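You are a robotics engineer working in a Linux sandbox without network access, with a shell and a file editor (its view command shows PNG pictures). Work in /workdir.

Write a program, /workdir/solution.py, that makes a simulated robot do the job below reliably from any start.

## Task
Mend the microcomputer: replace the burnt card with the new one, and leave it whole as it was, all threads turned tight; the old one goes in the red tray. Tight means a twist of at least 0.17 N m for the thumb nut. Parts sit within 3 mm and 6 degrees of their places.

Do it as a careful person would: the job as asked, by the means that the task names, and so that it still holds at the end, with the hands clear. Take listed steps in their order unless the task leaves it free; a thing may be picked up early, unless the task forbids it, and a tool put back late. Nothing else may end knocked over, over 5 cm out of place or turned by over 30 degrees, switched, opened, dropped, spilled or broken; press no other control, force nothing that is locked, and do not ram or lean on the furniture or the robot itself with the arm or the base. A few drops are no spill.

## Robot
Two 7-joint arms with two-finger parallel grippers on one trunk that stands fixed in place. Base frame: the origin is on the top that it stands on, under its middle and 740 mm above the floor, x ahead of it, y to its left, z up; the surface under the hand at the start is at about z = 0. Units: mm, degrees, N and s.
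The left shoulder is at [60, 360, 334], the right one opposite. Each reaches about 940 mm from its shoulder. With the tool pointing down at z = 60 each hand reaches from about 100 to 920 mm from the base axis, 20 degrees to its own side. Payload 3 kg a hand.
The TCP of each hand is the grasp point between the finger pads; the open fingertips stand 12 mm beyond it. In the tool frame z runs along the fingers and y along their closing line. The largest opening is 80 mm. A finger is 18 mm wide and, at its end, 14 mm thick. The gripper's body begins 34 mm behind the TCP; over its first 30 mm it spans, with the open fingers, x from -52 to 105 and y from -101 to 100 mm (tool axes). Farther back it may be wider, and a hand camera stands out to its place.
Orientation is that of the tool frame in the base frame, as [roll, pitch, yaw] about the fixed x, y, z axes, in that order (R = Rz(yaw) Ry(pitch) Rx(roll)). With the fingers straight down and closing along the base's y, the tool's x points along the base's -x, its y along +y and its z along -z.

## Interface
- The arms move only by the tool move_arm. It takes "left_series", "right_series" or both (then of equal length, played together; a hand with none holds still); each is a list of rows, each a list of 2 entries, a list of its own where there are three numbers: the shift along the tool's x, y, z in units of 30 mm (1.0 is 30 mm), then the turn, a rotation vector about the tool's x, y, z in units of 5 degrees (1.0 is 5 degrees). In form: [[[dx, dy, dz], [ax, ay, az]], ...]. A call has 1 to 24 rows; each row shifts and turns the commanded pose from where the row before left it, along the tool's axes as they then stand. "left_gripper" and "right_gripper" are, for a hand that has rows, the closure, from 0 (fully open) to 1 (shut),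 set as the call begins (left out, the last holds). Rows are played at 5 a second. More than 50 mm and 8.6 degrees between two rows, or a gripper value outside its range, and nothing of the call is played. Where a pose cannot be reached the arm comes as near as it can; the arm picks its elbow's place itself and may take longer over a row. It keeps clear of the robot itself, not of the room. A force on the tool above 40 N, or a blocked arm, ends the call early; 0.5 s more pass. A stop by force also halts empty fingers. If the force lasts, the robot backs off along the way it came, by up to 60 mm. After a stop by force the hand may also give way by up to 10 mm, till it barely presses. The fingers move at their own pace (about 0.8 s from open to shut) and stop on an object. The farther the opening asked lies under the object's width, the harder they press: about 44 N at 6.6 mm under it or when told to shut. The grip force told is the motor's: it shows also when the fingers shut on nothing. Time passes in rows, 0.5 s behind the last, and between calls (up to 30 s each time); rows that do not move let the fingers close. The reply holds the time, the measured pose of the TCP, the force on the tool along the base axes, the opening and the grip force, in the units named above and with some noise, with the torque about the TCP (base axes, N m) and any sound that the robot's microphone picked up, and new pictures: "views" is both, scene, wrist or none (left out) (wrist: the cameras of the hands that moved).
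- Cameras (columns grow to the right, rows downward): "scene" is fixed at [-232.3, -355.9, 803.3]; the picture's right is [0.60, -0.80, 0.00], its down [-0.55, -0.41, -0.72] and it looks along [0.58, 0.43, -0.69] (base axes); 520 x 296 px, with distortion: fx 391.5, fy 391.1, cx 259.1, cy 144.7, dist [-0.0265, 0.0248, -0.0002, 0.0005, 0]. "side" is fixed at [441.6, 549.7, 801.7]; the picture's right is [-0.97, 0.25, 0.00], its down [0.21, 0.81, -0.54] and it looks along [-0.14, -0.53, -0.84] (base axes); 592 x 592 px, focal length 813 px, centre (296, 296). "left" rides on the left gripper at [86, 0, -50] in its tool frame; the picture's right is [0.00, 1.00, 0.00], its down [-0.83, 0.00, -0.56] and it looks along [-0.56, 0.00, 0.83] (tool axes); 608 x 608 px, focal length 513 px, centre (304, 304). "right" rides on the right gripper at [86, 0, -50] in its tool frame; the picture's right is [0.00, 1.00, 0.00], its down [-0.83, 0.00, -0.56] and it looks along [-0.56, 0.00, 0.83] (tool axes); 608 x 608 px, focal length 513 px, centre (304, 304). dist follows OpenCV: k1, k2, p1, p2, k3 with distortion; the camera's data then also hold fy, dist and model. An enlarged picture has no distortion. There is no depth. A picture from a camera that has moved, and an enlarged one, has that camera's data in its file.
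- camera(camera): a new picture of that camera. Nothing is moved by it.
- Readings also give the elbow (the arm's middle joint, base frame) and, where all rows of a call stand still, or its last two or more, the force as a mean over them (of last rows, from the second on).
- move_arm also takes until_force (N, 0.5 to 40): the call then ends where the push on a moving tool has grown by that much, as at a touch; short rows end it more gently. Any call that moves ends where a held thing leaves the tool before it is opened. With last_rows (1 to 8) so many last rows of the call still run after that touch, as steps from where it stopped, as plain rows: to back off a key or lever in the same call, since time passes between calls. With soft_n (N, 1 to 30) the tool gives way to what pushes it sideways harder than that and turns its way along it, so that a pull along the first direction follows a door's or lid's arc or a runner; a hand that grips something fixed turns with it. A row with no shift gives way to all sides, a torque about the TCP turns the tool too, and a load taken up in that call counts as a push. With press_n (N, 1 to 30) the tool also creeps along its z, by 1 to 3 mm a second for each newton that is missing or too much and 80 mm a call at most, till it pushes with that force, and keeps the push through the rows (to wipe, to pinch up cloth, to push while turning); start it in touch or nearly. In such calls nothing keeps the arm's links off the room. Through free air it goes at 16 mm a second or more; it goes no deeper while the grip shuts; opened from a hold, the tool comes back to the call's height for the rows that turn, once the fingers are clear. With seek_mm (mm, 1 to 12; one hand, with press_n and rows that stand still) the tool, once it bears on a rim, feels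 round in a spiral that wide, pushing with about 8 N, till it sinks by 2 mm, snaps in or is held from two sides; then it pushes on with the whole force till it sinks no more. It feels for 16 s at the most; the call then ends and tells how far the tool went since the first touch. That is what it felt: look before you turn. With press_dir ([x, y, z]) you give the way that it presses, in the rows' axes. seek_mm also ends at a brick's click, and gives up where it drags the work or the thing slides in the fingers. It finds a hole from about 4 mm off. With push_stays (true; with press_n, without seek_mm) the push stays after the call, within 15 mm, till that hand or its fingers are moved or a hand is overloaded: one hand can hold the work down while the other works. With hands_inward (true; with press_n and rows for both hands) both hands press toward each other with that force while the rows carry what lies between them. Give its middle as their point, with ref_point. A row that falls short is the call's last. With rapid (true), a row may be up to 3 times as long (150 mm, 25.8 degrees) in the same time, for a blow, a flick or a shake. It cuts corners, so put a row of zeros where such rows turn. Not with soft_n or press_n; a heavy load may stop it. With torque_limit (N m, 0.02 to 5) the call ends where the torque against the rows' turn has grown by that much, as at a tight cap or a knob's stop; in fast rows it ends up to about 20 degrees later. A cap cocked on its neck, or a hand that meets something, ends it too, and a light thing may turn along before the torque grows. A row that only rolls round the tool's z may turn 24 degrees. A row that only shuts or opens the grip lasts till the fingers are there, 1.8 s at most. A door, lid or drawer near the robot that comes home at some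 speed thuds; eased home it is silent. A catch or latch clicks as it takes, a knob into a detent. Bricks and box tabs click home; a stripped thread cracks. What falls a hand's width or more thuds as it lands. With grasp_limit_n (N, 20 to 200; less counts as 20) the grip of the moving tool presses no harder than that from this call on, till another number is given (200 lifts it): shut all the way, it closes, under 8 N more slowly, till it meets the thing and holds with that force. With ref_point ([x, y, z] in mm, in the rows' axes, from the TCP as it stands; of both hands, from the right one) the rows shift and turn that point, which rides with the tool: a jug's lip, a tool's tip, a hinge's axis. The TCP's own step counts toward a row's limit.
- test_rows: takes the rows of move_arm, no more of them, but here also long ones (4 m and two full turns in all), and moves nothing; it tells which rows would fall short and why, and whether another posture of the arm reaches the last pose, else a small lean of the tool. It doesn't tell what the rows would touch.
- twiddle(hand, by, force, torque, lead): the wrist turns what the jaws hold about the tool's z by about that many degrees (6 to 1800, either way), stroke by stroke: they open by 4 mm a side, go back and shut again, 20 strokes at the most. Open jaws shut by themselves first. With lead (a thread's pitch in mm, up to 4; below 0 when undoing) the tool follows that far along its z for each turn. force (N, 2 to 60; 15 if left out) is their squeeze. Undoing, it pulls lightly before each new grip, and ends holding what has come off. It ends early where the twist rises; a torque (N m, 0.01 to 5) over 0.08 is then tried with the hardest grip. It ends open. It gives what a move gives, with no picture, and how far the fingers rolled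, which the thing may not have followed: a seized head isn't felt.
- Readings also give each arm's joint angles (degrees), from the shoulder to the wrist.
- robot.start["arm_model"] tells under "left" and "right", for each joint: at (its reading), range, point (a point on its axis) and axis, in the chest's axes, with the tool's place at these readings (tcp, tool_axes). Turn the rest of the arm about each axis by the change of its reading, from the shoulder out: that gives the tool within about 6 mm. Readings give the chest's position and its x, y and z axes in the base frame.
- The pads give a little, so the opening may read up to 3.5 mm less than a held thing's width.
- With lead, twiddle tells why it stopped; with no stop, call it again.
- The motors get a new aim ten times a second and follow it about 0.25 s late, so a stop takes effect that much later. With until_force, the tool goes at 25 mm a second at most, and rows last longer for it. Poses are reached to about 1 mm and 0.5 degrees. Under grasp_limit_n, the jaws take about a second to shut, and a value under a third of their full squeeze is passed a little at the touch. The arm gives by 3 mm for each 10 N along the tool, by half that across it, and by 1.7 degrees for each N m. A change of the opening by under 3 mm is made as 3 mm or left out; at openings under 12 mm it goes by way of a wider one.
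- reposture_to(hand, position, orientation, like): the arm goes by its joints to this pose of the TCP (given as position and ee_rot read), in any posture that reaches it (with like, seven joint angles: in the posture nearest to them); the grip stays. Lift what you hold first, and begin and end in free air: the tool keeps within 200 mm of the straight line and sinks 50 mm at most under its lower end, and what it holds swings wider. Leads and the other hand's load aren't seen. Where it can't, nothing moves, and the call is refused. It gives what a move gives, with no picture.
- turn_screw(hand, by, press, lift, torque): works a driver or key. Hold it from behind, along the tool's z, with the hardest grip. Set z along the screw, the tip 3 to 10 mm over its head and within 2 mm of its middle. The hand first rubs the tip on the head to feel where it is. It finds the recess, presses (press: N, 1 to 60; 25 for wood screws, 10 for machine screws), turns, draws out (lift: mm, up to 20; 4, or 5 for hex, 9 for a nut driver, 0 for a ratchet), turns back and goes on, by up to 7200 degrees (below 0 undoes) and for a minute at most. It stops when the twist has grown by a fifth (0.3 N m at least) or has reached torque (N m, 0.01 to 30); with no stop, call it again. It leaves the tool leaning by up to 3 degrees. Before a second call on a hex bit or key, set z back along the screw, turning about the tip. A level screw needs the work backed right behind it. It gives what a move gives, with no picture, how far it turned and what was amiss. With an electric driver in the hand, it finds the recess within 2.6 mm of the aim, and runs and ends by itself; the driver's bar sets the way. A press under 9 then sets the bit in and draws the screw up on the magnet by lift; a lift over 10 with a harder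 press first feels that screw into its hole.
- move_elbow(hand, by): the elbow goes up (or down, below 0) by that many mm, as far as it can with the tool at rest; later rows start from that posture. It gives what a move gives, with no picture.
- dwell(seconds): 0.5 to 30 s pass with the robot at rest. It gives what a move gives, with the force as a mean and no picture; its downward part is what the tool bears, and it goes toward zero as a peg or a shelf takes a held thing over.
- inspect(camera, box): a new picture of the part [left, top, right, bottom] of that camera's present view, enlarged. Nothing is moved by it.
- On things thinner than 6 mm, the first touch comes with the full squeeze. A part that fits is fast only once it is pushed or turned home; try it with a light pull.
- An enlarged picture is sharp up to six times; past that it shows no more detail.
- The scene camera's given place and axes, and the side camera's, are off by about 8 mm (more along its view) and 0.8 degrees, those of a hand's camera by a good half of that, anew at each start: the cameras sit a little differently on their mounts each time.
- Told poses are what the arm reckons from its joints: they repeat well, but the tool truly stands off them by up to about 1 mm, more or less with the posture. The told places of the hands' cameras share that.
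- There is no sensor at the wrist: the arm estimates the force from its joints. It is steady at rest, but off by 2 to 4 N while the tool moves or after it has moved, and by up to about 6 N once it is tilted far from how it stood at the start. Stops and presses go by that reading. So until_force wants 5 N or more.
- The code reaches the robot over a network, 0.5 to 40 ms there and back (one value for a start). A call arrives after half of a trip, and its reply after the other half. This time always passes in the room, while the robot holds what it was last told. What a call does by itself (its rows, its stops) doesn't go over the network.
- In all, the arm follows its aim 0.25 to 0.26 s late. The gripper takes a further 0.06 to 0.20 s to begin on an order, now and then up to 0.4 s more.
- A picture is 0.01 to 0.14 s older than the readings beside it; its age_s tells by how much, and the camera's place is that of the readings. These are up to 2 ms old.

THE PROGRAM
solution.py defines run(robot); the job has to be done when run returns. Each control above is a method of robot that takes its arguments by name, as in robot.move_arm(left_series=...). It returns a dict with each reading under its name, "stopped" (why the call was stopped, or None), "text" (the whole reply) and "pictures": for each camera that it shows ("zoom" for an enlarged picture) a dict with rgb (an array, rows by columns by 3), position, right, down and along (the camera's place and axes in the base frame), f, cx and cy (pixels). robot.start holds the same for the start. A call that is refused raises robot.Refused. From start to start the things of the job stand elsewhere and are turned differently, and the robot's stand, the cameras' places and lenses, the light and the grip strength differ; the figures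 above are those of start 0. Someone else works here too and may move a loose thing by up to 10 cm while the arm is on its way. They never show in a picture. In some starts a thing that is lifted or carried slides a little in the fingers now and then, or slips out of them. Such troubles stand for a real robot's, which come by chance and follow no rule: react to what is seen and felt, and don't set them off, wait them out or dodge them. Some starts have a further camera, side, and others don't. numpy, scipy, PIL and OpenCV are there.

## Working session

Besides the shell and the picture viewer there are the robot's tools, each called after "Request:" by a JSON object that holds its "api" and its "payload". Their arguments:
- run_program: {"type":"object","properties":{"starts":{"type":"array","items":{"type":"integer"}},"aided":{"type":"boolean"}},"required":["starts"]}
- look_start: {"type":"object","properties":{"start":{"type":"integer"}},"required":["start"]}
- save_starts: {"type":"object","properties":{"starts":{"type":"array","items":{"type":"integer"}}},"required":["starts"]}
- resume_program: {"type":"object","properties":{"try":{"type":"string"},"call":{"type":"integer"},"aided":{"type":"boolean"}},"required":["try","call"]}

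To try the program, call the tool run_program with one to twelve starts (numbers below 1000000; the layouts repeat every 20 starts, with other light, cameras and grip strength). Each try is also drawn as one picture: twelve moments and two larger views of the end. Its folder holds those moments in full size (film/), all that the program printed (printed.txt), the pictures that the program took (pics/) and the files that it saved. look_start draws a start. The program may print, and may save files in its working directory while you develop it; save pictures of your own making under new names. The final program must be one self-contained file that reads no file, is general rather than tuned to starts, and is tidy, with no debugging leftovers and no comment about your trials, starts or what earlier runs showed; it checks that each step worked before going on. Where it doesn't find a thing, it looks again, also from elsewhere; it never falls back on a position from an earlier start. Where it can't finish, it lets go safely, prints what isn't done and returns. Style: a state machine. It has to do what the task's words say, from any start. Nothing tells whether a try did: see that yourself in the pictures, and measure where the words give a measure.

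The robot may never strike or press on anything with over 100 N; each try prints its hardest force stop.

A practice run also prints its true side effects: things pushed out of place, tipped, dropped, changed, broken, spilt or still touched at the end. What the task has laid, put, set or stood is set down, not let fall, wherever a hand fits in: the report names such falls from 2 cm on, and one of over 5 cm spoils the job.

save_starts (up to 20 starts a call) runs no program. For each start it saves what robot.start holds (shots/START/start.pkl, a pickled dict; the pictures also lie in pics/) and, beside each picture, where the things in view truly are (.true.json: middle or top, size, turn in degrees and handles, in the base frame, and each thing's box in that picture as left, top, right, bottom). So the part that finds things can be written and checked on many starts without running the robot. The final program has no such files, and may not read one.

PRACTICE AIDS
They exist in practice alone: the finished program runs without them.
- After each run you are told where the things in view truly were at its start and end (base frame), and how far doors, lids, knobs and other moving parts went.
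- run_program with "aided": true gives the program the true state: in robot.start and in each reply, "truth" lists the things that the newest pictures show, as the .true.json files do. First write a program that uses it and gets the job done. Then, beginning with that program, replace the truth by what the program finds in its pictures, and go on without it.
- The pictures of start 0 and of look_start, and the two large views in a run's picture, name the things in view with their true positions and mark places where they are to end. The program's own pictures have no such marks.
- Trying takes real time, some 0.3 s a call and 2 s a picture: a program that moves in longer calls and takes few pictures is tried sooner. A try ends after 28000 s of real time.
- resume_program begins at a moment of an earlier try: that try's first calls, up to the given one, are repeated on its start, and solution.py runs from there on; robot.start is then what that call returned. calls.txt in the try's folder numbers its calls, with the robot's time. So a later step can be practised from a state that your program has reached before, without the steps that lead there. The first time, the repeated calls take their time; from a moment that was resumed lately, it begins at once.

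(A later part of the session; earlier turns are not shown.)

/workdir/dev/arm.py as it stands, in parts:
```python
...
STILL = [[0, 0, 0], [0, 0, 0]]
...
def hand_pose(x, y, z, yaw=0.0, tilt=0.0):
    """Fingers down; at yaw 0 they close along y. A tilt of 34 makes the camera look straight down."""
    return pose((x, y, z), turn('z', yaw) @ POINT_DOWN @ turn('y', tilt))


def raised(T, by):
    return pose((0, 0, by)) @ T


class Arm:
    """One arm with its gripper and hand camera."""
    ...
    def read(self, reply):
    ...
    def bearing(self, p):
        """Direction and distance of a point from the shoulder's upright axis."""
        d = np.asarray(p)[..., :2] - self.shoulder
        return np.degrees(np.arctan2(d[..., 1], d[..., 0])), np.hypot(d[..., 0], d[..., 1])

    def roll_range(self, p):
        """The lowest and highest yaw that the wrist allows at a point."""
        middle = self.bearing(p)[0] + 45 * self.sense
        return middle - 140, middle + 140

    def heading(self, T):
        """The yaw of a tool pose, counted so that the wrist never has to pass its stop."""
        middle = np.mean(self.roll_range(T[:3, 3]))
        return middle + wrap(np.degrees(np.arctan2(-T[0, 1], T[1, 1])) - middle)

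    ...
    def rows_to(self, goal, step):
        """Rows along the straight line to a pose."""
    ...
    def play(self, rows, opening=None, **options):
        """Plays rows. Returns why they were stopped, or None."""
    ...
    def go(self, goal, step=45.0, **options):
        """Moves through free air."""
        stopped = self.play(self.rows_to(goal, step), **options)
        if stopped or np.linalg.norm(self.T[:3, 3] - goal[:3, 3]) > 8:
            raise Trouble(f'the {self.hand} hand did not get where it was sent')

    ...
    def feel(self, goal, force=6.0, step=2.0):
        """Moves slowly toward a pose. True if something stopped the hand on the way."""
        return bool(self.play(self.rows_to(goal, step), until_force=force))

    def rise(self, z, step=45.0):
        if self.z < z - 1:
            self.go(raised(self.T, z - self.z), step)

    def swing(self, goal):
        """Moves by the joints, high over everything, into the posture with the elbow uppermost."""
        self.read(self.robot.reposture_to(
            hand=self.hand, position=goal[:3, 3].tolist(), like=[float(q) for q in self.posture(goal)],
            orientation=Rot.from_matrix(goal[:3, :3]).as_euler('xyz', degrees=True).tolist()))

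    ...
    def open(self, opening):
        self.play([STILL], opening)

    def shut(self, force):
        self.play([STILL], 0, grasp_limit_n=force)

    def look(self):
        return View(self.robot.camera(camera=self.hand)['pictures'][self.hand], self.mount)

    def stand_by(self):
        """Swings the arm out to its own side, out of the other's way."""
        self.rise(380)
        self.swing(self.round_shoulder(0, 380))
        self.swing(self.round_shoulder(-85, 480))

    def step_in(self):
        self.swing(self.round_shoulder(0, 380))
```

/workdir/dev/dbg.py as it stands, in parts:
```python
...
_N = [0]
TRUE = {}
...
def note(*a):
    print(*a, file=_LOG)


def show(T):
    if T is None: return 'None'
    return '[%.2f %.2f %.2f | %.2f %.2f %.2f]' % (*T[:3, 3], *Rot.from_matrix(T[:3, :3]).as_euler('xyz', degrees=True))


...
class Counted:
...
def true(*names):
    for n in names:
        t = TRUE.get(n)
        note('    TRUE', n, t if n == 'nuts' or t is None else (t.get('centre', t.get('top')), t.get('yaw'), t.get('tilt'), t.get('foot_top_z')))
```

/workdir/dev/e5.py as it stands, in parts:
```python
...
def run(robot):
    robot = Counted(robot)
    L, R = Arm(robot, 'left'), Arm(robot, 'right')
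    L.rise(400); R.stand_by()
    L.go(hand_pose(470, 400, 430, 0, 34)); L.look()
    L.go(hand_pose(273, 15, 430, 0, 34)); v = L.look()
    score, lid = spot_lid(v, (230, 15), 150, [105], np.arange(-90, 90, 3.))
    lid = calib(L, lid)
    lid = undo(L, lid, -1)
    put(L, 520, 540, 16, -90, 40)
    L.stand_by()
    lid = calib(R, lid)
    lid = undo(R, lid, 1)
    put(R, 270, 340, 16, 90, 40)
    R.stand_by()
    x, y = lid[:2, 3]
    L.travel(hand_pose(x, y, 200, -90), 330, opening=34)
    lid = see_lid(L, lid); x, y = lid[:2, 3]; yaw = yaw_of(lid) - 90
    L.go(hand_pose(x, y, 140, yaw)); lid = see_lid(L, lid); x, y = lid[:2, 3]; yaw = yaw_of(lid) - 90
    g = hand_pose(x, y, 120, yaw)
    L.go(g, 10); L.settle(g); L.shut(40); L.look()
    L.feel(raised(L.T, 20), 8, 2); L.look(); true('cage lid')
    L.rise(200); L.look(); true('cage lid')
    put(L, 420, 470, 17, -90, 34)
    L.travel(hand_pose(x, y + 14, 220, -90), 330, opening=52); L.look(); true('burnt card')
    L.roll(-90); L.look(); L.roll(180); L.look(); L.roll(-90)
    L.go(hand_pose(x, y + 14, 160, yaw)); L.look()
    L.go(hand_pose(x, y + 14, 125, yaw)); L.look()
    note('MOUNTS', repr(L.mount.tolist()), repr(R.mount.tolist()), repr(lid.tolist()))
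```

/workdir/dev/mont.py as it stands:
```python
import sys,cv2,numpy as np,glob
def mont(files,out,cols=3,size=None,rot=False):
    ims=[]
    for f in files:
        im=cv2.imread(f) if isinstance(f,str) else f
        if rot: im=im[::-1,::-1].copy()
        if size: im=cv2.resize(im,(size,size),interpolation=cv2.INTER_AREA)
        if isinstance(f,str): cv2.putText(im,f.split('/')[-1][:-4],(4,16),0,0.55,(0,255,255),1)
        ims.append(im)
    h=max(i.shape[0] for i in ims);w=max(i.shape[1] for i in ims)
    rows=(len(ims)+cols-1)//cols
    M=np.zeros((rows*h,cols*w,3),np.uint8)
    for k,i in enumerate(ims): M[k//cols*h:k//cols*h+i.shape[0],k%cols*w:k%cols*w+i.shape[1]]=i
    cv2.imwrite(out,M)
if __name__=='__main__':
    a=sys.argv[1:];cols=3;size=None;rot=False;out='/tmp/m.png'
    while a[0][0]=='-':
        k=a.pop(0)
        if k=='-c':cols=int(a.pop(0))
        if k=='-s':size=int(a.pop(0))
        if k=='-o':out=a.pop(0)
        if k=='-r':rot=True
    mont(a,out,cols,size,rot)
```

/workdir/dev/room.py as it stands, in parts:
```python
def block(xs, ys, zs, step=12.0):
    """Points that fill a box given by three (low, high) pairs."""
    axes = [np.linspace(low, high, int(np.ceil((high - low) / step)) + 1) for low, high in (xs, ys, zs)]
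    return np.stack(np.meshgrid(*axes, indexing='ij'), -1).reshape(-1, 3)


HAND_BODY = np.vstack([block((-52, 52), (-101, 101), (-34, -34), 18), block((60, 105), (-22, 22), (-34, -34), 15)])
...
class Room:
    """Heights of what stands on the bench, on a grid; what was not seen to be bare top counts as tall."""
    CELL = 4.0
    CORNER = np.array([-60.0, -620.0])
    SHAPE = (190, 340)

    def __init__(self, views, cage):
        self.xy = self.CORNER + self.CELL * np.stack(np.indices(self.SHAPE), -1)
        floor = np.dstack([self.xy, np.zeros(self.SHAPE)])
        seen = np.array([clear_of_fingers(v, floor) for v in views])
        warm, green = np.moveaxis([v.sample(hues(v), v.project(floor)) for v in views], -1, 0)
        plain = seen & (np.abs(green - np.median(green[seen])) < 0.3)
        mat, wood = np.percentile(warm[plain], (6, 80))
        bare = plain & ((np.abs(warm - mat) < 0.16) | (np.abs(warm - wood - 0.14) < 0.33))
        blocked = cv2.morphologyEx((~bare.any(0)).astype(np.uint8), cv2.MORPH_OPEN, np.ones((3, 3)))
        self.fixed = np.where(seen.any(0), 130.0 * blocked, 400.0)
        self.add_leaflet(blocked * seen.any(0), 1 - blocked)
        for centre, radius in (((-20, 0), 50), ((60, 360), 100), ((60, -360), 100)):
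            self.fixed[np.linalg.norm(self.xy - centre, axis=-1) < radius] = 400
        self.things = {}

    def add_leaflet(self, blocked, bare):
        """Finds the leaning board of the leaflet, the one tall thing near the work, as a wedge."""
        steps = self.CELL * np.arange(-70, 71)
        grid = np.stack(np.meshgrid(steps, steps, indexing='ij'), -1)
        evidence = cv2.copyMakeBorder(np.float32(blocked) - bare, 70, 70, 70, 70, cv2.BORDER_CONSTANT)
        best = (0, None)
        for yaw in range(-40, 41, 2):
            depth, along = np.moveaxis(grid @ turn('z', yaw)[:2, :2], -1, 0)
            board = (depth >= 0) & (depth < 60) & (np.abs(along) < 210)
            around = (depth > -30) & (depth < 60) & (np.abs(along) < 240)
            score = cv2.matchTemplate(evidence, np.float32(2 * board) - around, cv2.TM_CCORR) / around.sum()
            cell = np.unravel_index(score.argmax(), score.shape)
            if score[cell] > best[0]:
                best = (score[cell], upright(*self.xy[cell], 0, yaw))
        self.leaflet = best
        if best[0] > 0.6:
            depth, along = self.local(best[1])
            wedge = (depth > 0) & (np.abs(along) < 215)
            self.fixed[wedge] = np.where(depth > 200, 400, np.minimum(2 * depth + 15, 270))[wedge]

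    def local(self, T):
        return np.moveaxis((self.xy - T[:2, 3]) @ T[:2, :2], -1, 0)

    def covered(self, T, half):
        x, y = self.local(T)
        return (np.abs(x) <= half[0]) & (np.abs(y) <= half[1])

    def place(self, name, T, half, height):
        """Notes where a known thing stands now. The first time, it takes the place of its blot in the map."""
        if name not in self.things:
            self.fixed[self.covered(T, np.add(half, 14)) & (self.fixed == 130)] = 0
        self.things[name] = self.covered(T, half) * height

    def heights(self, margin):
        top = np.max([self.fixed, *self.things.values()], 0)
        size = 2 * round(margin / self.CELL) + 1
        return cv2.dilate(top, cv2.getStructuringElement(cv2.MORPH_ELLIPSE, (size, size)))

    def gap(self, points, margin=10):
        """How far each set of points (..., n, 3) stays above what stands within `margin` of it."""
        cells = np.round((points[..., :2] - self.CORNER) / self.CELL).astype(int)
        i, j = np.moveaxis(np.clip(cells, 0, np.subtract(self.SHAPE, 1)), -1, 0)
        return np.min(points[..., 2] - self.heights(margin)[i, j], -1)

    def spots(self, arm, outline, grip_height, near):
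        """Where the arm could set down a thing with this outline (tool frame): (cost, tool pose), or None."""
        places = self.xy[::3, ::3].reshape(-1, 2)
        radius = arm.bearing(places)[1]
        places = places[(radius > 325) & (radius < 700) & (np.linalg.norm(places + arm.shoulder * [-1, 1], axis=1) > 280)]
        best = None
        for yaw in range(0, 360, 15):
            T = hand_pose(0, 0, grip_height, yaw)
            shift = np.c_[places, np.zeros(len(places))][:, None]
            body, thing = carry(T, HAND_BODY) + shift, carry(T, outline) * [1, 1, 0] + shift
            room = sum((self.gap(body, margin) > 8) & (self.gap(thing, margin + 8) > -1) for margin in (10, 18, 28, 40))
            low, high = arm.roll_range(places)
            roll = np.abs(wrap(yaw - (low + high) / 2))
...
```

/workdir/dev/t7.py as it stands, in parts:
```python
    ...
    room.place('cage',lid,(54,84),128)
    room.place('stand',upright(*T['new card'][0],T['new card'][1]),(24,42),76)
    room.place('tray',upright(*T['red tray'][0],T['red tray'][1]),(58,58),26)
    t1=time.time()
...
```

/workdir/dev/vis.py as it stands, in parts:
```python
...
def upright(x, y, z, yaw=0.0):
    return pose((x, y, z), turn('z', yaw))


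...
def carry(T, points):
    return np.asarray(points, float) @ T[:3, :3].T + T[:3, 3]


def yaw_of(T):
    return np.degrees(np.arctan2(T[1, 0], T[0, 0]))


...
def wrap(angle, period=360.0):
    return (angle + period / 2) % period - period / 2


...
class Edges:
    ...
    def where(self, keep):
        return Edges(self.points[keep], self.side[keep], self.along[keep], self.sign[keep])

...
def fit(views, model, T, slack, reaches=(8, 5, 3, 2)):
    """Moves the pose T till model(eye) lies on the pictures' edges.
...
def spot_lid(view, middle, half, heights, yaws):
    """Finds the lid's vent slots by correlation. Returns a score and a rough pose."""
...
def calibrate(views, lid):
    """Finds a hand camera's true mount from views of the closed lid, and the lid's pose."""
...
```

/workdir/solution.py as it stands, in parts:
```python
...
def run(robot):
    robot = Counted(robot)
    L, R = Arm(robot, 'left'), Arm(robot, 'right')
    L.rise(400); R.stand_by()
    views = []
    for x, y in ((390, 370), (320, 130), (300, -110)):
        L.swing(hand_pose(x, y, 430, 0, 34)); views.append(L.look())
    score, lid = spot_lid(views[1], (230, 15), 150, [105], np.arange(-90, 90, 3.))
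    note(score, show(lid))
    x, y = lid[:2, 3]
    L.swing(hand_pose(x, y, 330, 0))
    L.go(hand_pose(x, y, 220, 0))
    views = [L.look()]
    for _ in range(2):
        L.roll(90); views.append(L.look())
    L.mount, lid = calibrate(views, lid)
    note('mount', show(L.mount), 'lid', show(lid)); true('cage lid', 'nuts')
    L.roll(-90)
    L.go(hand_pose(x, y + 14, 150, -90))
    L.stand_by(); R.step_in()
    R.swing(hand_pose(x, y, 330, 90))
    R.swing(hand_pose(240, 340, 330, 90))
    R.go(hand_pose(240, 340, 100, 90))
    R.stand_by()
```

View /tmp/m.png

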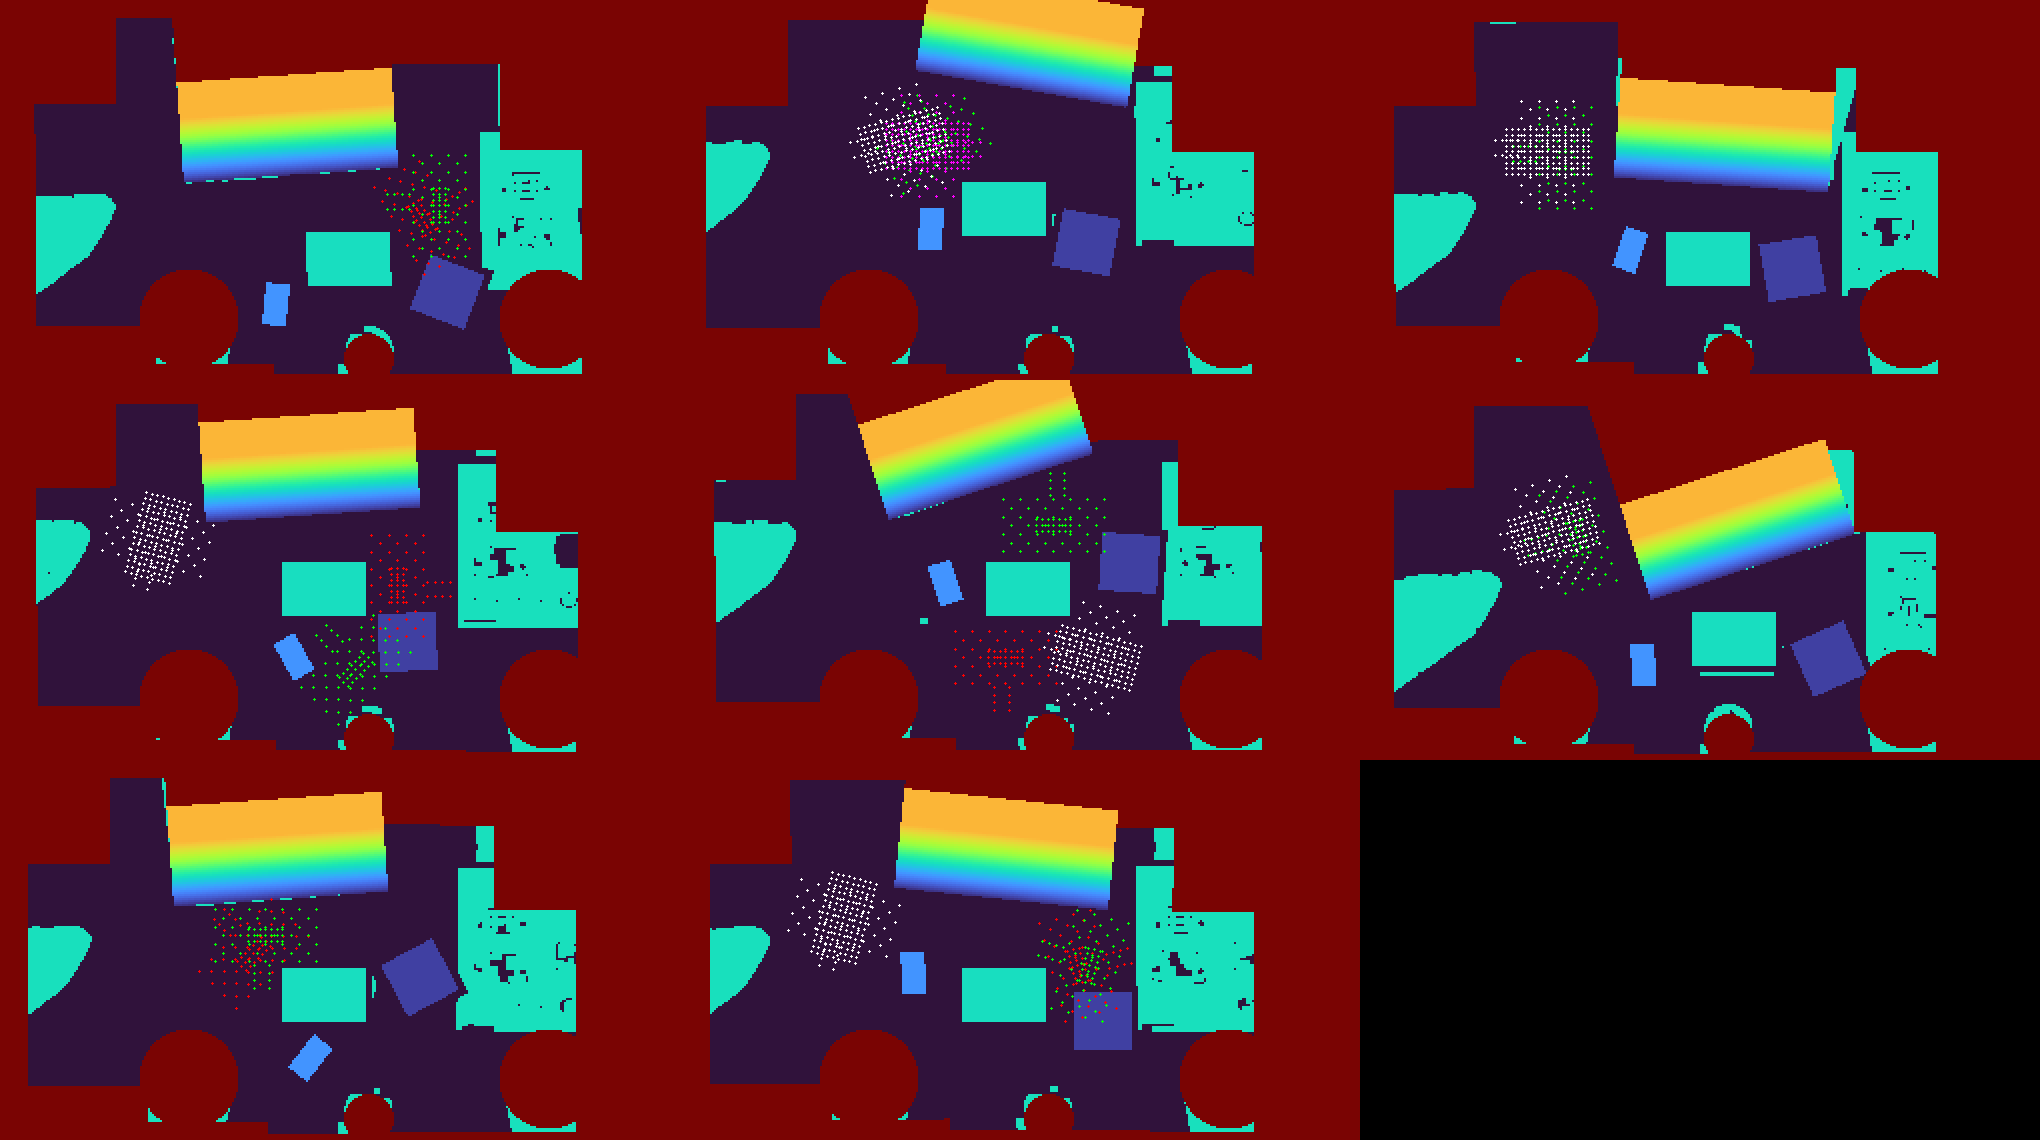

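```bash
cd /workdir/dev && python - <<'EOF'
s=open('room.py').read()
a=s.index("            depth, along = self.local(best[1])")
s=s[:a]+'''            depth, along = self.local(best[1])
            wedge = (depth > -12) & (np.abs(along) < 215)
            self.fixed[wedge] = np.where(depth > 200, 400, np.clip(2 * depth + 15, 0, 270))[wedge]

    def local(self, T):
        return np.moveaxis((self.xy - T[:2, 3]) @ T[:2, :2], -1, 0)

    def covered(self, T, half):
        x, y = self.local(T)
        return (np.abs(x) <= half[0]) & (np.abs(y) <= half[1])

    def place(self, name, T, half, height):
        """Notes where a known thing stands now. The first time, it takes the place of its blot in the map."""
        if name not in self.things:
            self.fixed[self.covered(T, np.add(half, 20)) & (self.fixed == 130)] = 0
        self.things[name] = self.covered(T, half) * height
        self.grown = {}

    def gap(self, points, margin=10):
        """How far each set of points (..., n, 3) stays above what stands within `margin` of it."""
        if margin not in self.grown:
            size = 2 * round(margin / self.CELL) + 1
            self.grown[margin] = cv2.dilate(np.max([self.fixed, *self.things.values()], 0),
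                                            cv2.getStructuringElement(cv2.MORPH_ELLIPSE, (size, size)))
        cells = np.round((points[..., :2] - self.CORNER) / self.CELL).astype(int)
        i, j = np.moveaxis(np.clip(cells, 0, np.subtract(self.SHAPE, 1)), -1, 0)
        return np.min(points[..., 2] - self.grown[margin][i, j], -1)

    def free_spot(self, arm, outline, height, near):
        """The tool pose at which the arm can best set down a thing with this outline (tool frame), or None."""
        places = self.xy[::3, ::3].reshape(-1, 2)
        radius, other = arm.bearing(places)[1], np.linalg.norm(places - arm.shoulder * [1, -1], axis=1)
        strain = np.maximum(radius - 680, 0) + np.maximum(330 - radius, 0) + np.maximum(290 - other, 0)
        keep = (radius > 305) & (radius < 745) & (other > 220)
        keep &= self.gap(np.c_[places, np.zeros(len(places))][:, None], 30) > -1
        places, strain, best = places[keep], strain[keep], (np.inf, None)
        shift = np.c_[places, np.zeros(len(places))][:, None]
        for yaw in range(0, 360, 15):
            T = hand_pose(0, 0, height, yaw)
            body, thing = carry(T, HAND_BODY) + shift, carry(T, outline) * [1, 1, 0] + shift
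            ease = sum((self.gap(body, margin) > 8) & (self.gap(thing, margin + 8) > -1) for margin in (10, 18, 30))
            roll = np.abs(wrap(yaw - np.mean(arm.roll_range(places), 0)))
            cost = np.linalg.norm(places - near, axis=1) - 70 * ease + 0.2 * roll + 2 * strain
            cost[(ease == 0) | (roll > 125)] = np.inf
            if cost.min(initial=np.inf) < best[0]:
                best = (cost.min(), hand_pose(*places[cost.argmin()], height, yaw))
        return best[1]

    def crossing_height(self, arm, goal, load):
        """The lowest height at which the hand and its load (tool frame) can go straight to a pose, or None."""
        share = np.linspace(0, 1, 30)
        places = np.outer(1 - share, arm.T[:2, 3]) + np.outer(share, goal[:2, 3])
        yaws = (1 - share) * arm.heading(arm.T) + share * arm.heading(goal)
        points = np.array([carry(hand_pose(*p, 0, yaw), np.vstack([HAND_BODY, load])) for p, yaw in zip(places, yaws)])
        height = 12 - self.gap(points).min()
        inner = min(arm.bearing(places[[0, -1]])[1].min() - 3, 320)
        return height if height < 260 and arm.bearing(places)[1].min() > inner else None
'''
s=s.replace("        self.things = {}\n","        self.things, self.grown = {}, {}\n")
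s=s.replace("SHAPE = (190, 340)","SHAPE = (190, 350)")
open('room.py','w').write(s)
EOF
cat > e7.py <<'EOF'


FINGERS = block((-9, 9), (-34, 34), (12, 12))
LID_LOAD = block((-82, 82), (-45, 45), (17, 17))
NUT_LOAD = block((-12, 12), (-34, 34), (16, 16))


class Job:
    def __init__(self, robot):
        self.robot = robot
        self.left, self.right = Arm(robot, 'left'), Arm(robot, 'right')
        self.busy = None

    def use(self, arm):
        if self.busy is not arm:
            self.busy.stand_by(); arm.step_in(); self.busy = arm
        return arm

    def fly(self, arm, goal, **options):
        arm.rise(330)
        arm.swing(raised(goal, 330 - goal[2, 3]))
        arm.go(goal, **options)

    def move(self, arm, goal, load=FINGERS, step=45.0, **options):
        height = self.room.crossing_height(arm, goal, load)
        note('crossing', height, show(goal))
        if height is None or arm.z > 320:
            return self.fly(arm, goal, **options)
        arm.rise(height, step)
        over = raised(goal, max(0, height - goal[2, 3]))
        arm.go(over, step, **options)
        if over[2, 3] > goal[2, 3] + 1:
            arm.go(goal, step)

    def survey(self):
        L, R = self.left, self.right
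        L.rise(400); R.stand_by(); self.busy = L
        pictures = []
        for x, y in ((430, 450), (320, 140), (300, -110)):
            L.swing(hand_pose(x, y, 430, 0, 34)); pictures.append(L.look())
        score, self.cage = spot_lid(pictures[1], (230, 15), 150, [105], np.arange(-90, 90, 3.))
        self.calib(L)
        for v in pictures: v.T = v.told @ L.mount
        self.room = Room(pictures, self.cage)
        self.room.place('cage', self.cage, (54, 84), 128)
        t = TRUE['new card']; self.card = upright(*t['centre'], t['yaw'] + 90)
        self.room.place('stand', self.card, (42, 24), 76)
        t = TRUE['red tray']; self.tray = upright(*t.get('centre', t.get('top')), t['yaw'])
        self.room.place('tray', self.tray, (58, 58), 26)

    def calib(self, A):
        x, y = self.cage[:2, 3]
        self.fly(A, hand_pose(x, y, 220, 90 * A.sense))
        views = [A.look()]
        for by in (90, -180):
            A.roll(by * A.sense); views.append(A.look())
        A.roll(90 * A.sense)
        A.mount, self.cage = calibrate(views, self.cage)
        note('mount', show(A.mount), 'lid', show(self.cage)); true('cage lid', 'nuts')

    def see_lid(self, A):
        T, share = fit([A.look()], lid_model, self.cage, (3, 3, 0, 0, 0, 2), (12, 6, 3, 2))
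        note('lid', show(T), round(share, 2)); true('cage lid', 'nuts')
        self.cage = T

    def undo(self, A, side):
        x, y, _ = carry(self.cage, (0, side * 72, 0))
        lo, hi = A.roll_range((x, y))
        A.go(hand_pose(x, y, 165, A.sense * 90), opening=34)
        self.see_lid(A)
        x, y, _ = carry(self.cage, (0, side * 72, 0))
        A.roll(A.sense * 90 - lo)
        A.go(hand_pose(x, y, 135, lo))
        A.go(hand_pose(x, y, 120, lo), 8); A.look()
        for k in range(12):
            A.shut(30)
            A.roll(-(hi - lo))
            if k >= 5 and not A.feel(raised(A.T, 5), 5, 1):
                break
            A.open(32)
            A.roll(hi - lo)
            A.go(hand_pose(x, y, 120 + (k + 1) * (hi - lo) / 360, lo))
        A.rise(145, 10); A.roll((hi - lo) / 2); A.look(); true('cage lid', 'nuts')

    def put(self, A, name, load, half, z, opening):
        spot = self.room.free_spot(A, load, z, A.T[:2, 3])
        note('spot', show(spot))
        self.move(A, raised(spot, 30), load, 25); A.look(); true('cage lid', 'nuts')
        A.go(raised(spot, 5), 20)
        A.feel(raised(spot, -5), 5, 1.5)
        A.open(opening)
        A.go(raised(A.T, 40), 15); A.look(); true('cage lid', 'nuts')
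        self.room.place(name, spot, half, 25)
        return spot

    def all(self):
        L, R = self.left, self.right
        self.survey()
        self.undo(L, -1)
        self.spotL = self.put(L, 'nutL', NUT_LOAD, (14, 14), 15, 40)
        self.use(R); self.calib(R); self.undo(R, 1)
        self.spotR = self.put(R, 'nutR', NUT_LOAD, (14, 14), 15, 40)
        self.use(L)
        x, y = self.cage[:2, 3]
        self.fly(L, hand_pose(x, y, 170, -90), opening=34)
        self.see_lid(L); x, y = self.cage[:2, 3]; yaw = yaw_of(self.cage) - 90
        L.go(hand_pose(x, y, 135, yaw))
        L.go(hand_pose(x, y, 120, yaw), 8); L.shut(40); L.look()
        L.feel(raised(L.T, 20), 8, 2); L.look(); true('cage lid')
        self.spotLid = self.put(L, 'lid', LID_LOAD, (82, 45), 17, 34)
        self.move(L, hand_pose(x, y + 14, 220, -90), opening=52); L.look(); true('burnt card', 'card cage')
        L.roll(-90); L.look(); L.roll(180); L.look(); L.roll(-90)
        L.go(hand_pose(x, y + 14, 160, yaw)); L.look()
        L.go(hand_pose(x, y + 14, 125, yaw)); L.look()
        save(self, 'a')
        L.go(hand_pose(x, y + 14, 108, yaw), 8)
        L.feel(hand_pose(x, y + 14, 95, yaw), 5, 1); L.look()
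        L.go(raised(L.T, 1)); L.shut(60); L.look()
        for k in range(6):
            L.play(L.rows_to(raised(L.T, 2), 1) + [STILL] * 2); L.look(); true('burnt card', 'card cage')


def run(robot):
    guarded(Job(Counted(robot)).all)
EOF
cat >> dbg.py <<'EOF'


def save(job, tag):
    d = {k: v for k, v in job.__dict__.items() if k not in ('robot', 'left', 'right', 'busy', 'room')}
    d['_mounts'] = (job.left.mount, job.right.mount); d['_busy'] = job.busy.hand; d['_call'] = _N[0]
    d['_room'] = {k: v for k, v in job.room.__dict__.items() if k != 'grown'}
    import zlib
    open('state_%s.bin' % tag, 'wb').write(zlib.compress(_pickle.dumps(d)))
    note('SAVED', tag, _N[0])


def restore(job, blob):
    import zlib, base64
    d = _pickle.loads(zlib.decompress(base64.b64decode(blob)))
    job.left.mount, job.right.mount = d.pop('_mounts'); job.busy = getattr(job, d.pop('_busy')); _N[0] = d.pop('_call')
    job.room = Room.__new__(Room); job.room.__dict__.update(d.pop('_room')); job.room.grown = {}
    job.__dict__.update(d)


def guarded(f):
    import traceback
    try:
        f()
    except Exception as e:
        note(traceback.format_exc()); print('FAILED', repr(e))
EOF
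cat vis.py dbg.py arm.py room.py e7.py > ../solution.py
```

```text
(no output)
```

Request:
{"api": "run_program", "payload": {"starts": [20,21,29,35,38], "aided": true}}

```text
start 20: the program ran to its end; ended at 282 s after 198 calls; force stops 0; side effects: cage burnt is still touched; picture: runs/009_start20/film.png
truly, at the start (base frame, mm): cage lid middle [280.0, -10.0, 115.0], turned -90.0 degrees; processor card middle [280.0, 32.0, 66.0], turned -90.0 degrees; new card middle [276.0, 155.0, 41.0], turned -83.0 degrees; program card middle [280.0, -24.0, 66.0], turned -90.0 degrees; serial card middle [280.0, -52.0, 66.0], turned -90.0 degrees; thumb nut middle [280.0, 62.0, 114.0], turned -90.0 degrees; thumb nut middle [280.0, -82.0, 114.0], turned -90.0 degrees; burnt card middle [280.0, 4.0, 66.0], turned -90.0 degrees; leaflet middle [511.0, 106.0, 133.0], turned -103.0 degrees; leaflet middle [640.0, -520.0, 133.0], turned -90.0 degrees; white rig board middle [423.0, -360.0, 11.0], turned -88.0 degrees
truly, at the end (base frame, mm): cage lid middle [84.0, -141.0, 13.0], turned -75.0 degrees; processor card middle [280.0, 32.0, 66.0], turned -90.0 degrees; new card middle [276.0, 155.0, 41.0], turned -83.0 degrees; program card middle [280.0, -24.0, 66.0], turned -90.0 degrees; serial card middle [280.0, -52.0, 66.0], turned -90.0 degrees; thumb nut middle [156.0, 65.0, 9.0], turned 96.0 degrees; thumb nut middle [156.0, -80.0, 9.0], turned -90.0 degrees; burnt card middle [280.0, 4.0, 78.0], turned -90.0 degrees; red tray top [261.0, -205.0, 4.0], turned 100.0 degrees; card cage middle [280.0, -10.0, 58.0], turned -90.0 degrees; card stand middle [276.0, 155.0, 22.0], turned -83.0 degrees; red tray middle [261.0, -205.0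, 13.0], turned -80.0 degrees; leaflet middle [511.0, 106.0, 133.0], turned -103.0 degrees; nylon spacer middle [261.0, -307.0, 8.0], turned -90.0 degrees; nylon spacer middle [257.0, -350.0, 8.0], turned -90.0 degrees; red rig board middle [333.0, -360.0, 11.0], turned -93.0 degrees

start 21: the program ran to its end; ended at 278 s after 199 calls; force stops 0; side effects: cage burnt is still touched; picture: runs/009_start21/film.png
truly, at the start (base frame, mm): cage lid middle [180.0, 40.0, 115.0], turned -90.0 degrees; new card middle [89.0, 186.0, 41.0], turned -96.0 degrees; serial card middle [180.0, -2.0, 66.0], turned -90.0 degrees; thumb nut middle [180.0, 112.0, 114.0], turned -90.0 degrees; thumb nut middle [180.0, -32.0, 114.0], turned -90.0 degrees; red tray top [114.0, -157.0, 4.0], turned 69.0 degrees; leaflet middle [444.0, 163.0, 133.0], turned -86.0 degrees; white rig board middle [323.0, -310.0, 11.0], turned -88.0 degrees
truly, at the end (base frame, mm): cage lid middle [420.0, 496.0, 13.0], turned -60.0 degrees; processor card middle [180.0, 83.0, 66.0], turned -90.0 degrees; new card middle [89.0, 186.0, 41.0], turned -96.0 degrees; program card middle [180.0, 27.0, 66.0], turned -90.0 degrees; serial card middle [181.0, -1.0, 66.0], turned -90.0 degrees; thumb nut middle [275.0, 197.0, 9.0], turned 106.0 degrees; thumb nut middle [276.0, -127.0, 9.0], turned -126.0 degrees; burnt card middle [181.0, 55.0, 77.0], turned -89.0 degrees; red tray top [114.0, -157.0, 4.0], turned 69.0 degrees; card cage middle [180.0, 41.0, 58.0], turned -90.0 degrees; card stand middle [89.0, 186.0, 22.0], turned -96.0 degrees; red tray middle [114.0, -157.0, 13.0], turned -111.0 degrees; leaflet middle [444.0, 163.0, 133.0], turned -86.0 degrees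; nylon spacer middle [161.0, -257.0, 8.0], turned -90.0 degrees; nylon spacer middle [157.0, -300.0, 8.0], turned -90.0 degrees; red rig board middle [233.0, -310.0, 11.0], turned -93.0 degrees

start 29: the program ran to its end; ended at 226 s after 147 calls; force stops 0; side effects: none; picture: runs/009_start29/film.png
truly, at the start (base frame, mm): cage lid middle [180.0, 40.0, 115.0], turned -90.0 degrees; processor card middle [180.0, 82.0, 66.0], turned -90.0 degrees; new card middle [198.0, 197.0, 41.0], turned -109.0 degrees; program card middle [180.0, 26.0, 66.0], turned -90.0 degrees; serial card middle [180.0, -2.0, 66.0], turned -90.0 degrees; thumb nut middle [180.0, 112.0, 114.0], turned -90.0 degrees; thumb nut middle [180.0, -32.0, 114.0], turned -90.0 degrees; burnt card middle [180.0, 54.0, 66.0], turned -90.0 degrees; red tray top [161.0, -127.0, 4.0], turned 100.0 degrees; leaflet middle [426.0, 8.0, 133.0], turned -94.0 degrees; leaflet middle [540.0, -470.0, 133.0], turned -90.0 degrees; white rig board middle [323.0, -310.0, 11.0], turned -88.0 degrees; red rig board middle [233.0, -310.0, 11.0], turned -93.0 degrees
truly, at the end (base frame, mm): cage lid middle [179.0, 39.0, 115.0], turned -90.0 degrees; processor card middle [180.0, 81.0, 66.0], turned -90.0 degrees; new card middle [198.0, 197.0, 41.0], turned -109.0 degrees; program card middle [180.0, 25.0, 66.0], turned -90.0 degrees; serial card middle [180.0, -3.0, 66.0], turned -90.0 degrees; thumb nut middle [299.0, 305.0, 9.0], turned 135.0 degrees; thumb nut middle [384.0, 316.0, 9.0], turned -180.0 degrees; burnt card middle [180.0, 53.0, 66.0], turned -90.0 degrees; red tray top [161.0, -127.0, 4.0], turned 100.0 degrees; card stand middle [198.0, 198.0, 22.0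], turned -109.0 degrees; card cage middle [180.0, 39.0, 58.0], turned -90.0 degrees; leaflet middle [426.0, 8.0, 133.0], turned -94.0 degrees; teal t-shirt middle [205.0, 740.0, 24.0], its own corners (two of the hem, then the upper outer ends) [[221.0, 731.0, 28.0], [13.0, 774.0, 2.0], [135.0, 842.0, 1.0], [216.0, 838.0, 69.0]], the middle of its top edge [137.0, 893.0, 24.0], 21% lying open
FAILED Trouble('the right hand did not get where it was sent')

start 35: the program ran to its end; ended at 221 s after 140 calls; force stops 0; side effects: none; picture: runs/009_start35/film.png
truly, at the start (base frame, mm): cage lid middle [180.0, -10.0, 115.0], turned -90.0 degrees; processor card middle [180.0, 32.0, 66.0], turned -90.0 degrees; new card middle [128.0, 171.0, 41.0], turned -86.0 degrees; program card middle [180.0, -24.0, 66.0], turned -90.0 degrees; serial card middle [180.0, -52.0, 66.0], turned -90.0 degrees; thumb nut middle [180.0, 62.0, 114.0], turned -90.0 degrees; thumb nut middle [180.0, -82.0, 114.0], turned -90.0 degrees; burnt card middle [180.0, 4.0, 66.0], turned -90.0 degrees; red tray top [140.0, -199.0, 4.0], turned 114.0 degrees; leaflet middle [417.0, -26.0, 133.0], turned -72.0 degrees; leaflet middle [540.0, -520.0, 133.0], turned -90.0 degrees; white rig board middle [323.0, -360.0, 11.0], turned -88.0 degrees; red rig board middle [233.0, -360.0, 11.0], turned -93.0 degrees
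truly, at the end (base frame, mm): cage lid middle [181.0, -10.0, 115.0], turned -90.0 degrees; processor card middle [180.0, 32.0, 66.0], turned -90.0 degrees; new card middle [128.0, 171.0, 41.0], turned -86.0 degrees; program card middle [181.0, -24.0, 66.0], turned -90.0 degrees; serial card middle [181.0, -52.0, 66.0], turned -90.0 degrees; thumb nut middle [271.0, 278.0, 12.0], turned 130.0 degrees; thumb nut middle [373.0, 292.0, 9.0], turned -120.0 degrees; burnt card middle [180.0, 4.0, 66.0], turned -90.0 degrees; red tray top [140.0, -199.0, 4.0], turned 114.0 degrees; card stand middle [128.0, 171.0, 22.0], turned -86.0 degrees; card cage middle [180.0, -10.0, 58.0], turned -90.0 degrees; leaflet middle [417.0, -26.0, 133.0], turned -72.0 degrees
FAILED Trouble('the right hand did not get where it was sent')

start 38: the program ran to its end; ended at 291 s after 199 calls; force stops 0; side effects: cage burnt is still touched; picture: runs/009_start38/film.png
truly, at the start (base frame, mm): cage lid middle [230.0, 90.0, 115.0], turned -90.0 degrees; processor card middle [230.0, 132.0, 66.0], turned -90.0 degrees; new card middle [102.0, 117.0, 41.0], turned -128.0 degrees; program card middle [230.0, 76.0, 66.0], turned -90.0 degrees; serial card middle [230.0, 48.0, 66.0], turned -90.0 degrees; thumb nut middle [230.0, 162.0, 114.0], turned -90.0 degrees; thumb nut middle [230.0, 18.0, 114.0], turned -90.0 degrees; burnt card middle [230.0, 104.0, 66.0], turned -90.0 degrees; red tray top [263.0, -102.0, 4.0], turned 118.0 degrees; leaflet middle [515.0, 185.0, 133.0], turned -85.0 degrees; leaflet middle [590.0, -420.0, 133.0], turned -90.0 degrees; white rig board middle [373.0, -260.0, 11.0], turned -88.0 degrees; card cage middle [230.0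, 90.0, 58.0], turned -90.0 degrees
truly, at the end (base frame, mm): cage lid middle [457.0, 507.0, 13.0], turned -45.0 degrees; processor card middle [230.0, 132.0, 66.0], turned -90.0 degrees; new card middle [102.0, 117.0, 41.0], turned -128.0 degrees; program card middle [230.0, 76.0, 66.0], turned -90.0 degrees; serial card middle [230.0, 48.0, 66.0], turned -90.0 degrees; thumb nut middle [336.0, 245.0, 9.0], turned 104.0 degrees; thumb nut middle [361.0, -32.0, 9.0], turned -90.0 degrees; burnt card middle [230.0, 104.0, 78.0], turned -90.0 degrees; red tray top [263.0, -102.0, 4.0], turned 118.0 degrees; card cage middle [230.0, 90.0, 58.0], turned -90.0 degrees; card stand middle [102.0, 118.0, 22.0], turned -128.0 degrees; red tray middle [263.0, -102.0, 13.0], turned -62.0 degrees; leaflet middle [515.0, 185.0, 133.0], turned -85.0 degrees; nylon spacer middle [211.0, -207.0, 8.0], turned -90.0 degrees; nylon spacer middle [207.0, -250.0, 8.0], turned -90.0 degrees; red rig board middle [283.0, -260.0, 11.0], turned -93.0 degrees
truly, parts that move: white kit box left side turns from 90 (shut) to 0 (open) degrees: 0 at the start, 0 to 0 on the way, 0 at the end
```

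```bash
cd /workdir; for s in 29 35; do echo == $s; grep -v "TRUE\|picture\|^  File\|^    " runs/009_start$s/log.txt | tail -n 11 | cut -c1-330 | sed 's/T\[[^]]*\] //'; done; echo == 20;  sed -n '/SAVED/,$p' runs/009_start20/log.txt | grep -v picture | cut -c1-210; echo; grep "still\|all p" runs/009_start38/log.txt | tail -n 7 | cut -c1-200
```

```text
== 29
  #138 t215.1 R go<rise<move<put p[182.1 111.3 156.0] y120.6 F[0.1, 0.9, -0.9] w22.6 g29 q[49, 7, 25, 139, -5, 34, -41] 
  #139 t217.6 R go<move<put<all p[299.6 304.6 157.0] y90.0 F[-0.4, 1.1, 0.3] w22.6 g28 q[59, 39, 13, 88, -10, 53, -14] 
  #140 t219.3 R go<move<put<all p[300.3 303.5 45.1] y90.1 F[1.3, 1.8, 1.2] w22.6 g28 q[60, 50, 11, 86, -13, 43, -12] 
  #142 t220.3 R go<put<all<guarded p[299.2 305.0 20.5] y90.1 F[-0.2, 0.9, 1.3] w22.6 g28 q[60, 53, 11, 85, -13, 42, -12] 
  #143 t222.5 R feel<put<all<guarded p[300.4 304.7 15.1] y90.1 F[0.0, 1.6, 0.8] w22.6 g28 q[60, 54, 11, 84, -13, 42, -12] stopped in row 8 (right hand): the force on the tool changed by as much as was asked; the commanded pose now lies on the row's line, as far along as the tool got
  #144 t223.6 R open<put<all<guarded p[300.3 304.7 15.0] y90.1 F[-0.3, 1.6, 0.2] w39.7 g0 q[60, 54, 11, 84, -13, 42, -12] 
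  #145 t224.8 R go<put<all<guarded p[299.2 304.5 54.9] y90.1 F[-0.1, 2.6, -0.4] w39.7 g0 q[60, 49, 12, 87, -13, 44, -12] 
  #147 t226.3 R go<rise<stand_by<use p[299.2 304.7 221.3] y90.1 F[-0.5, 1.8, 2.0] w39.7 g0 q[57, 34, 15, 86, -10, 60, -14] right hand out of reach, approached as far as the arm can: row 5 (row 5: the arm would meet the other arm; short by 37.0 mm and 0.0 degrees)
Traceback (most recent call last):
<run_path>.Trouble: the right hand did not get where it was sent

== 35
  #134 t211.3 R feel<undo<all<guarded p[180.4 61.5 130.2] y259.5 F[0.1, 0.1, -1.1] w24.4 g26 q[39, 4, 33, 149, -5, 26, -181] 
  #135 t212.2 R go<rise<undo<all p[180.4 61.1 145.4] y259.5 F[-0.9, 1.8, -0.6] w24.4 g26 q[38, 2, 34, 149, -1, 29, -184] 
  #136 t213.9 R roll<undo<all<guarded p[181.2 61.3 145.3] y120.3 F[0.3, 0.6, -0.6] w24.4 g25 q[42, 2, 31, 149, -1, 29, -45] 
spot [288.00 292.00 15.00 | 180.00 0.00 -45.00]
crossing 214.9405426485875 [288.00 292.00 45.00 | 180.00 0.00 -45.00]
  #138 t215.2 R go<rise<move<put p[180.5 60.7 214.9] y119.8 F[1.4, 0.8, -1.5] w24.4 g26 q[43, -9, 31, 147, 7, 41, -51] 
  #139 t218.5 R go<move<put<all p[289.6 290.9 215.2] y134.7 F[1.8, -0.2, -3.6] w23.1 g28 q[48, 34, 27, 91, -18, 58, -53] 
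  #140 t220.5 R go<move<put<all p[287.5 292.7 45.2] y134.7 F[-0.1, 1.0, -3.1] w8.6 g0 q[53, 50, 20, 90, -23, 43, -51] stopped in row 7 (right hand): the held thing left the tool; the commanded pose is now the measured one
Traceback (most recent call last):
<run_path>.Trouble: the right hand did not get where it was sent

== 20
SAVED a 180
  #181 t268.9 L go<all<guarded p[279.6 4.1 107.9] y-89.9 F[-0.4, 0.0, 0.4] T[0.06, -0.18, -0.09] w51.8 g0 q[37, 5, 19, 153, -5, 21, -27] 
  #182 t271.4 L feel<all<guarded p[279.7 4.2 101.1] y-89.9 F[0.5, 0.1, 0.1] T[0.07, -0.09, -0.02] w51.8 g0 q[37, 6, 19, 153, -6, 20, -26] stopped in row 10 (left hand): the force on the tool changed by as much 
  #184 t272.3 L go<all<guarded p[279.5 4.2 102.4] y-89.9 F[-0.3, 1.0, -1.2] T[-0.06, -0.23, -0.04] w51.8 g0 q[37, 6, 19, 152, -6, 21, -27] 
  #185 t273.7 L shut<all<guarded p[279.7 4.2 102.4] y-89.8 F[0.4, 1.0, -0.5] T[-0.06, -0.23, -0.02] w35.0 g41 q[37, 6, 19, 152, -6, 21, -27] 
  #187 t275.1 L all<guarded p[279.7 4.3 102.4] y-89.8 F[0.6, -0.3, -7.3] T[-0.08, -0.25, -0.02] w35.0 g41 q[37, 6, 19, 152, -6, 21, -27] 
    TRUE burnt card ([280.0, 4.0, 66.0], -90.0, 0, [31.0, 101.0])
    TRUE card cage ([280.0, -10.0, 58.0], -90.0, 0, [0.0, 117.0])
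  #189 t276.4 L all<guarded p[279.9 4.2 106.3] y-89.9 F[-0.2, 0.2, -1.3] T[0.1, -0.22, -0.1] w35.0 g41 q[37, 6, 19, 152, -5, 21, -27] heard: pop
    TRUE burnt card ([280.0, 4.0, 70.0], -90.0, 0, [35.0, 105.0])
    TRUE card cage ([280.0, -10.0, 58.0], -90.0, 0, [0.0, 117.0])
  #191 t277.7 L all<guarded p[279.8 4.2 108.1] y-89.9 F[0.0, 0.3, -1.3] T[0.08, -0.22, -0.09] w35.0 g41 q[37, 5, 20, 152, -5, 22, -27] 
    TRUE burnt card ([280.0, 4.0, 72.0], -90.0, 0, [37.0, 107.0])
    TRUE card cage ([280.0, -10.0, 58.0], -90.0, 0, [0.0, 117.0])
  #193 t279.1 L all<guarded p[279.7 4.3 109.7] y-89.9 F[-0.3, 0.4, -1.9] T[0.07, -0.19, -0.14] w35.0 g41 q[37, 5, 20, 152, -4, 22, -28] 
    TRUE burnt card ([280.0, 4.0, 74.0], -90.0, 0, [39.0, 109.0])
    TRUE card cage ([280.0, -10.0, 58.0], -90.0, 0, [0.0, 117.0])
  #195 t280.4 L all<guarded p[279.8 4.2 111.7] y-89.9 F[1.4, 0.0, -2.0] T[0.13, -0.03, -0.03] w35.0 g41 q[37, 5, 20, 152, -4, 22, -28] 
    TRUE burnt card ([280.0, 4.0, 76.0], -90.0, 0, [41.0, 111.0])
    TRUE card cage ([280.0, -10.0, 58.0], -90.0, 0, [0.0, 117.0])
  #197 t281.7 L all<guarded p[280.0 4.2 114.4] y-89.9 F[1.1, 0.0, -2.0] T[0.13, -0.07, -0.05] w35.0 g41 q[37, 4, 20, 152, -4, 23, -28] 
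    TRUE burnt card ([280.0, 4.0, 78.0], -90.0, 0, [43.0, 113.0])
    TRUE card cage ([280.0, -10.0, 58.0], -90.0, 0, [0.0, 117.0])

  #139 t224.9 R go<move<put<all p[336.3 244.5 155.4] y15.5 F[0.3, 0.3, -1.6] T[-0.01, 0.02, -0.18] w22.8 g23 q[61, 31, 4, 100, -3, 47, 51] 
  #140 t226.4 R go<move<put<all p[336.5 244.4 45.4] y14.7 F[0.9, -1.0, -1.2] T[0.11, 0.14, 0.05] w22.8 g23 q[62, 43, 3, 99, -4, 37, 53] 
  #148 t236.9 R swing<stand_by<use<all p[440.2 -359.3 399.6] y0.0 F[0.2, 0.9, -0.4] T[0.01, 0.05, -0.13] w39.8 g0 q[0, -32, 0, 139, 0, 72, 0] 
  #149 t240.1 R swing<stand_by<use<all p[102.1 -837.8 400.0] y-84.8 F[0.3, -1.3, -0.5] T[0.16, 0.02, 0.1] w39.8 g0 q[-85, -14, 0, 124, 0, 69, 0] 
  #150 t243.2 L swing<step_in<use<all p[440.1 359.6 399.7] y-0.1 F[-1.1, 0.6, 0.5] T[0.03, -0.12, 0.02] w39.8 g0 q[0, -32, 0, 140, 0, 72, 0] 
  #170 t269.1 L swing<fly<move<all p[229.9 106.1 330.5] y-89.8 F[0.8, -0.8, 0.7] T[0.21, -0.03, -0.05] w33.8 g0 q[55, -45, 0, 159, 0, 66, -34] 
  #171 t270.3 L go<fly<move<all p[230.5 105.1 219.5] y-90.3 F[0.2, -1.1, 0.6] T[0.13, -0.03, 0.12] w51.9 g0 q[55, -34, 1, 169, 1, 45, -34] 
```

```bash
cd /workdir && python dev/mont.py -r -c 3 -s 560 $(ls runs/009_start20/pics/*_left.png | tail -n 13 | sed -n '1,7p;8p;13p')
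```

```text
(no output)
```

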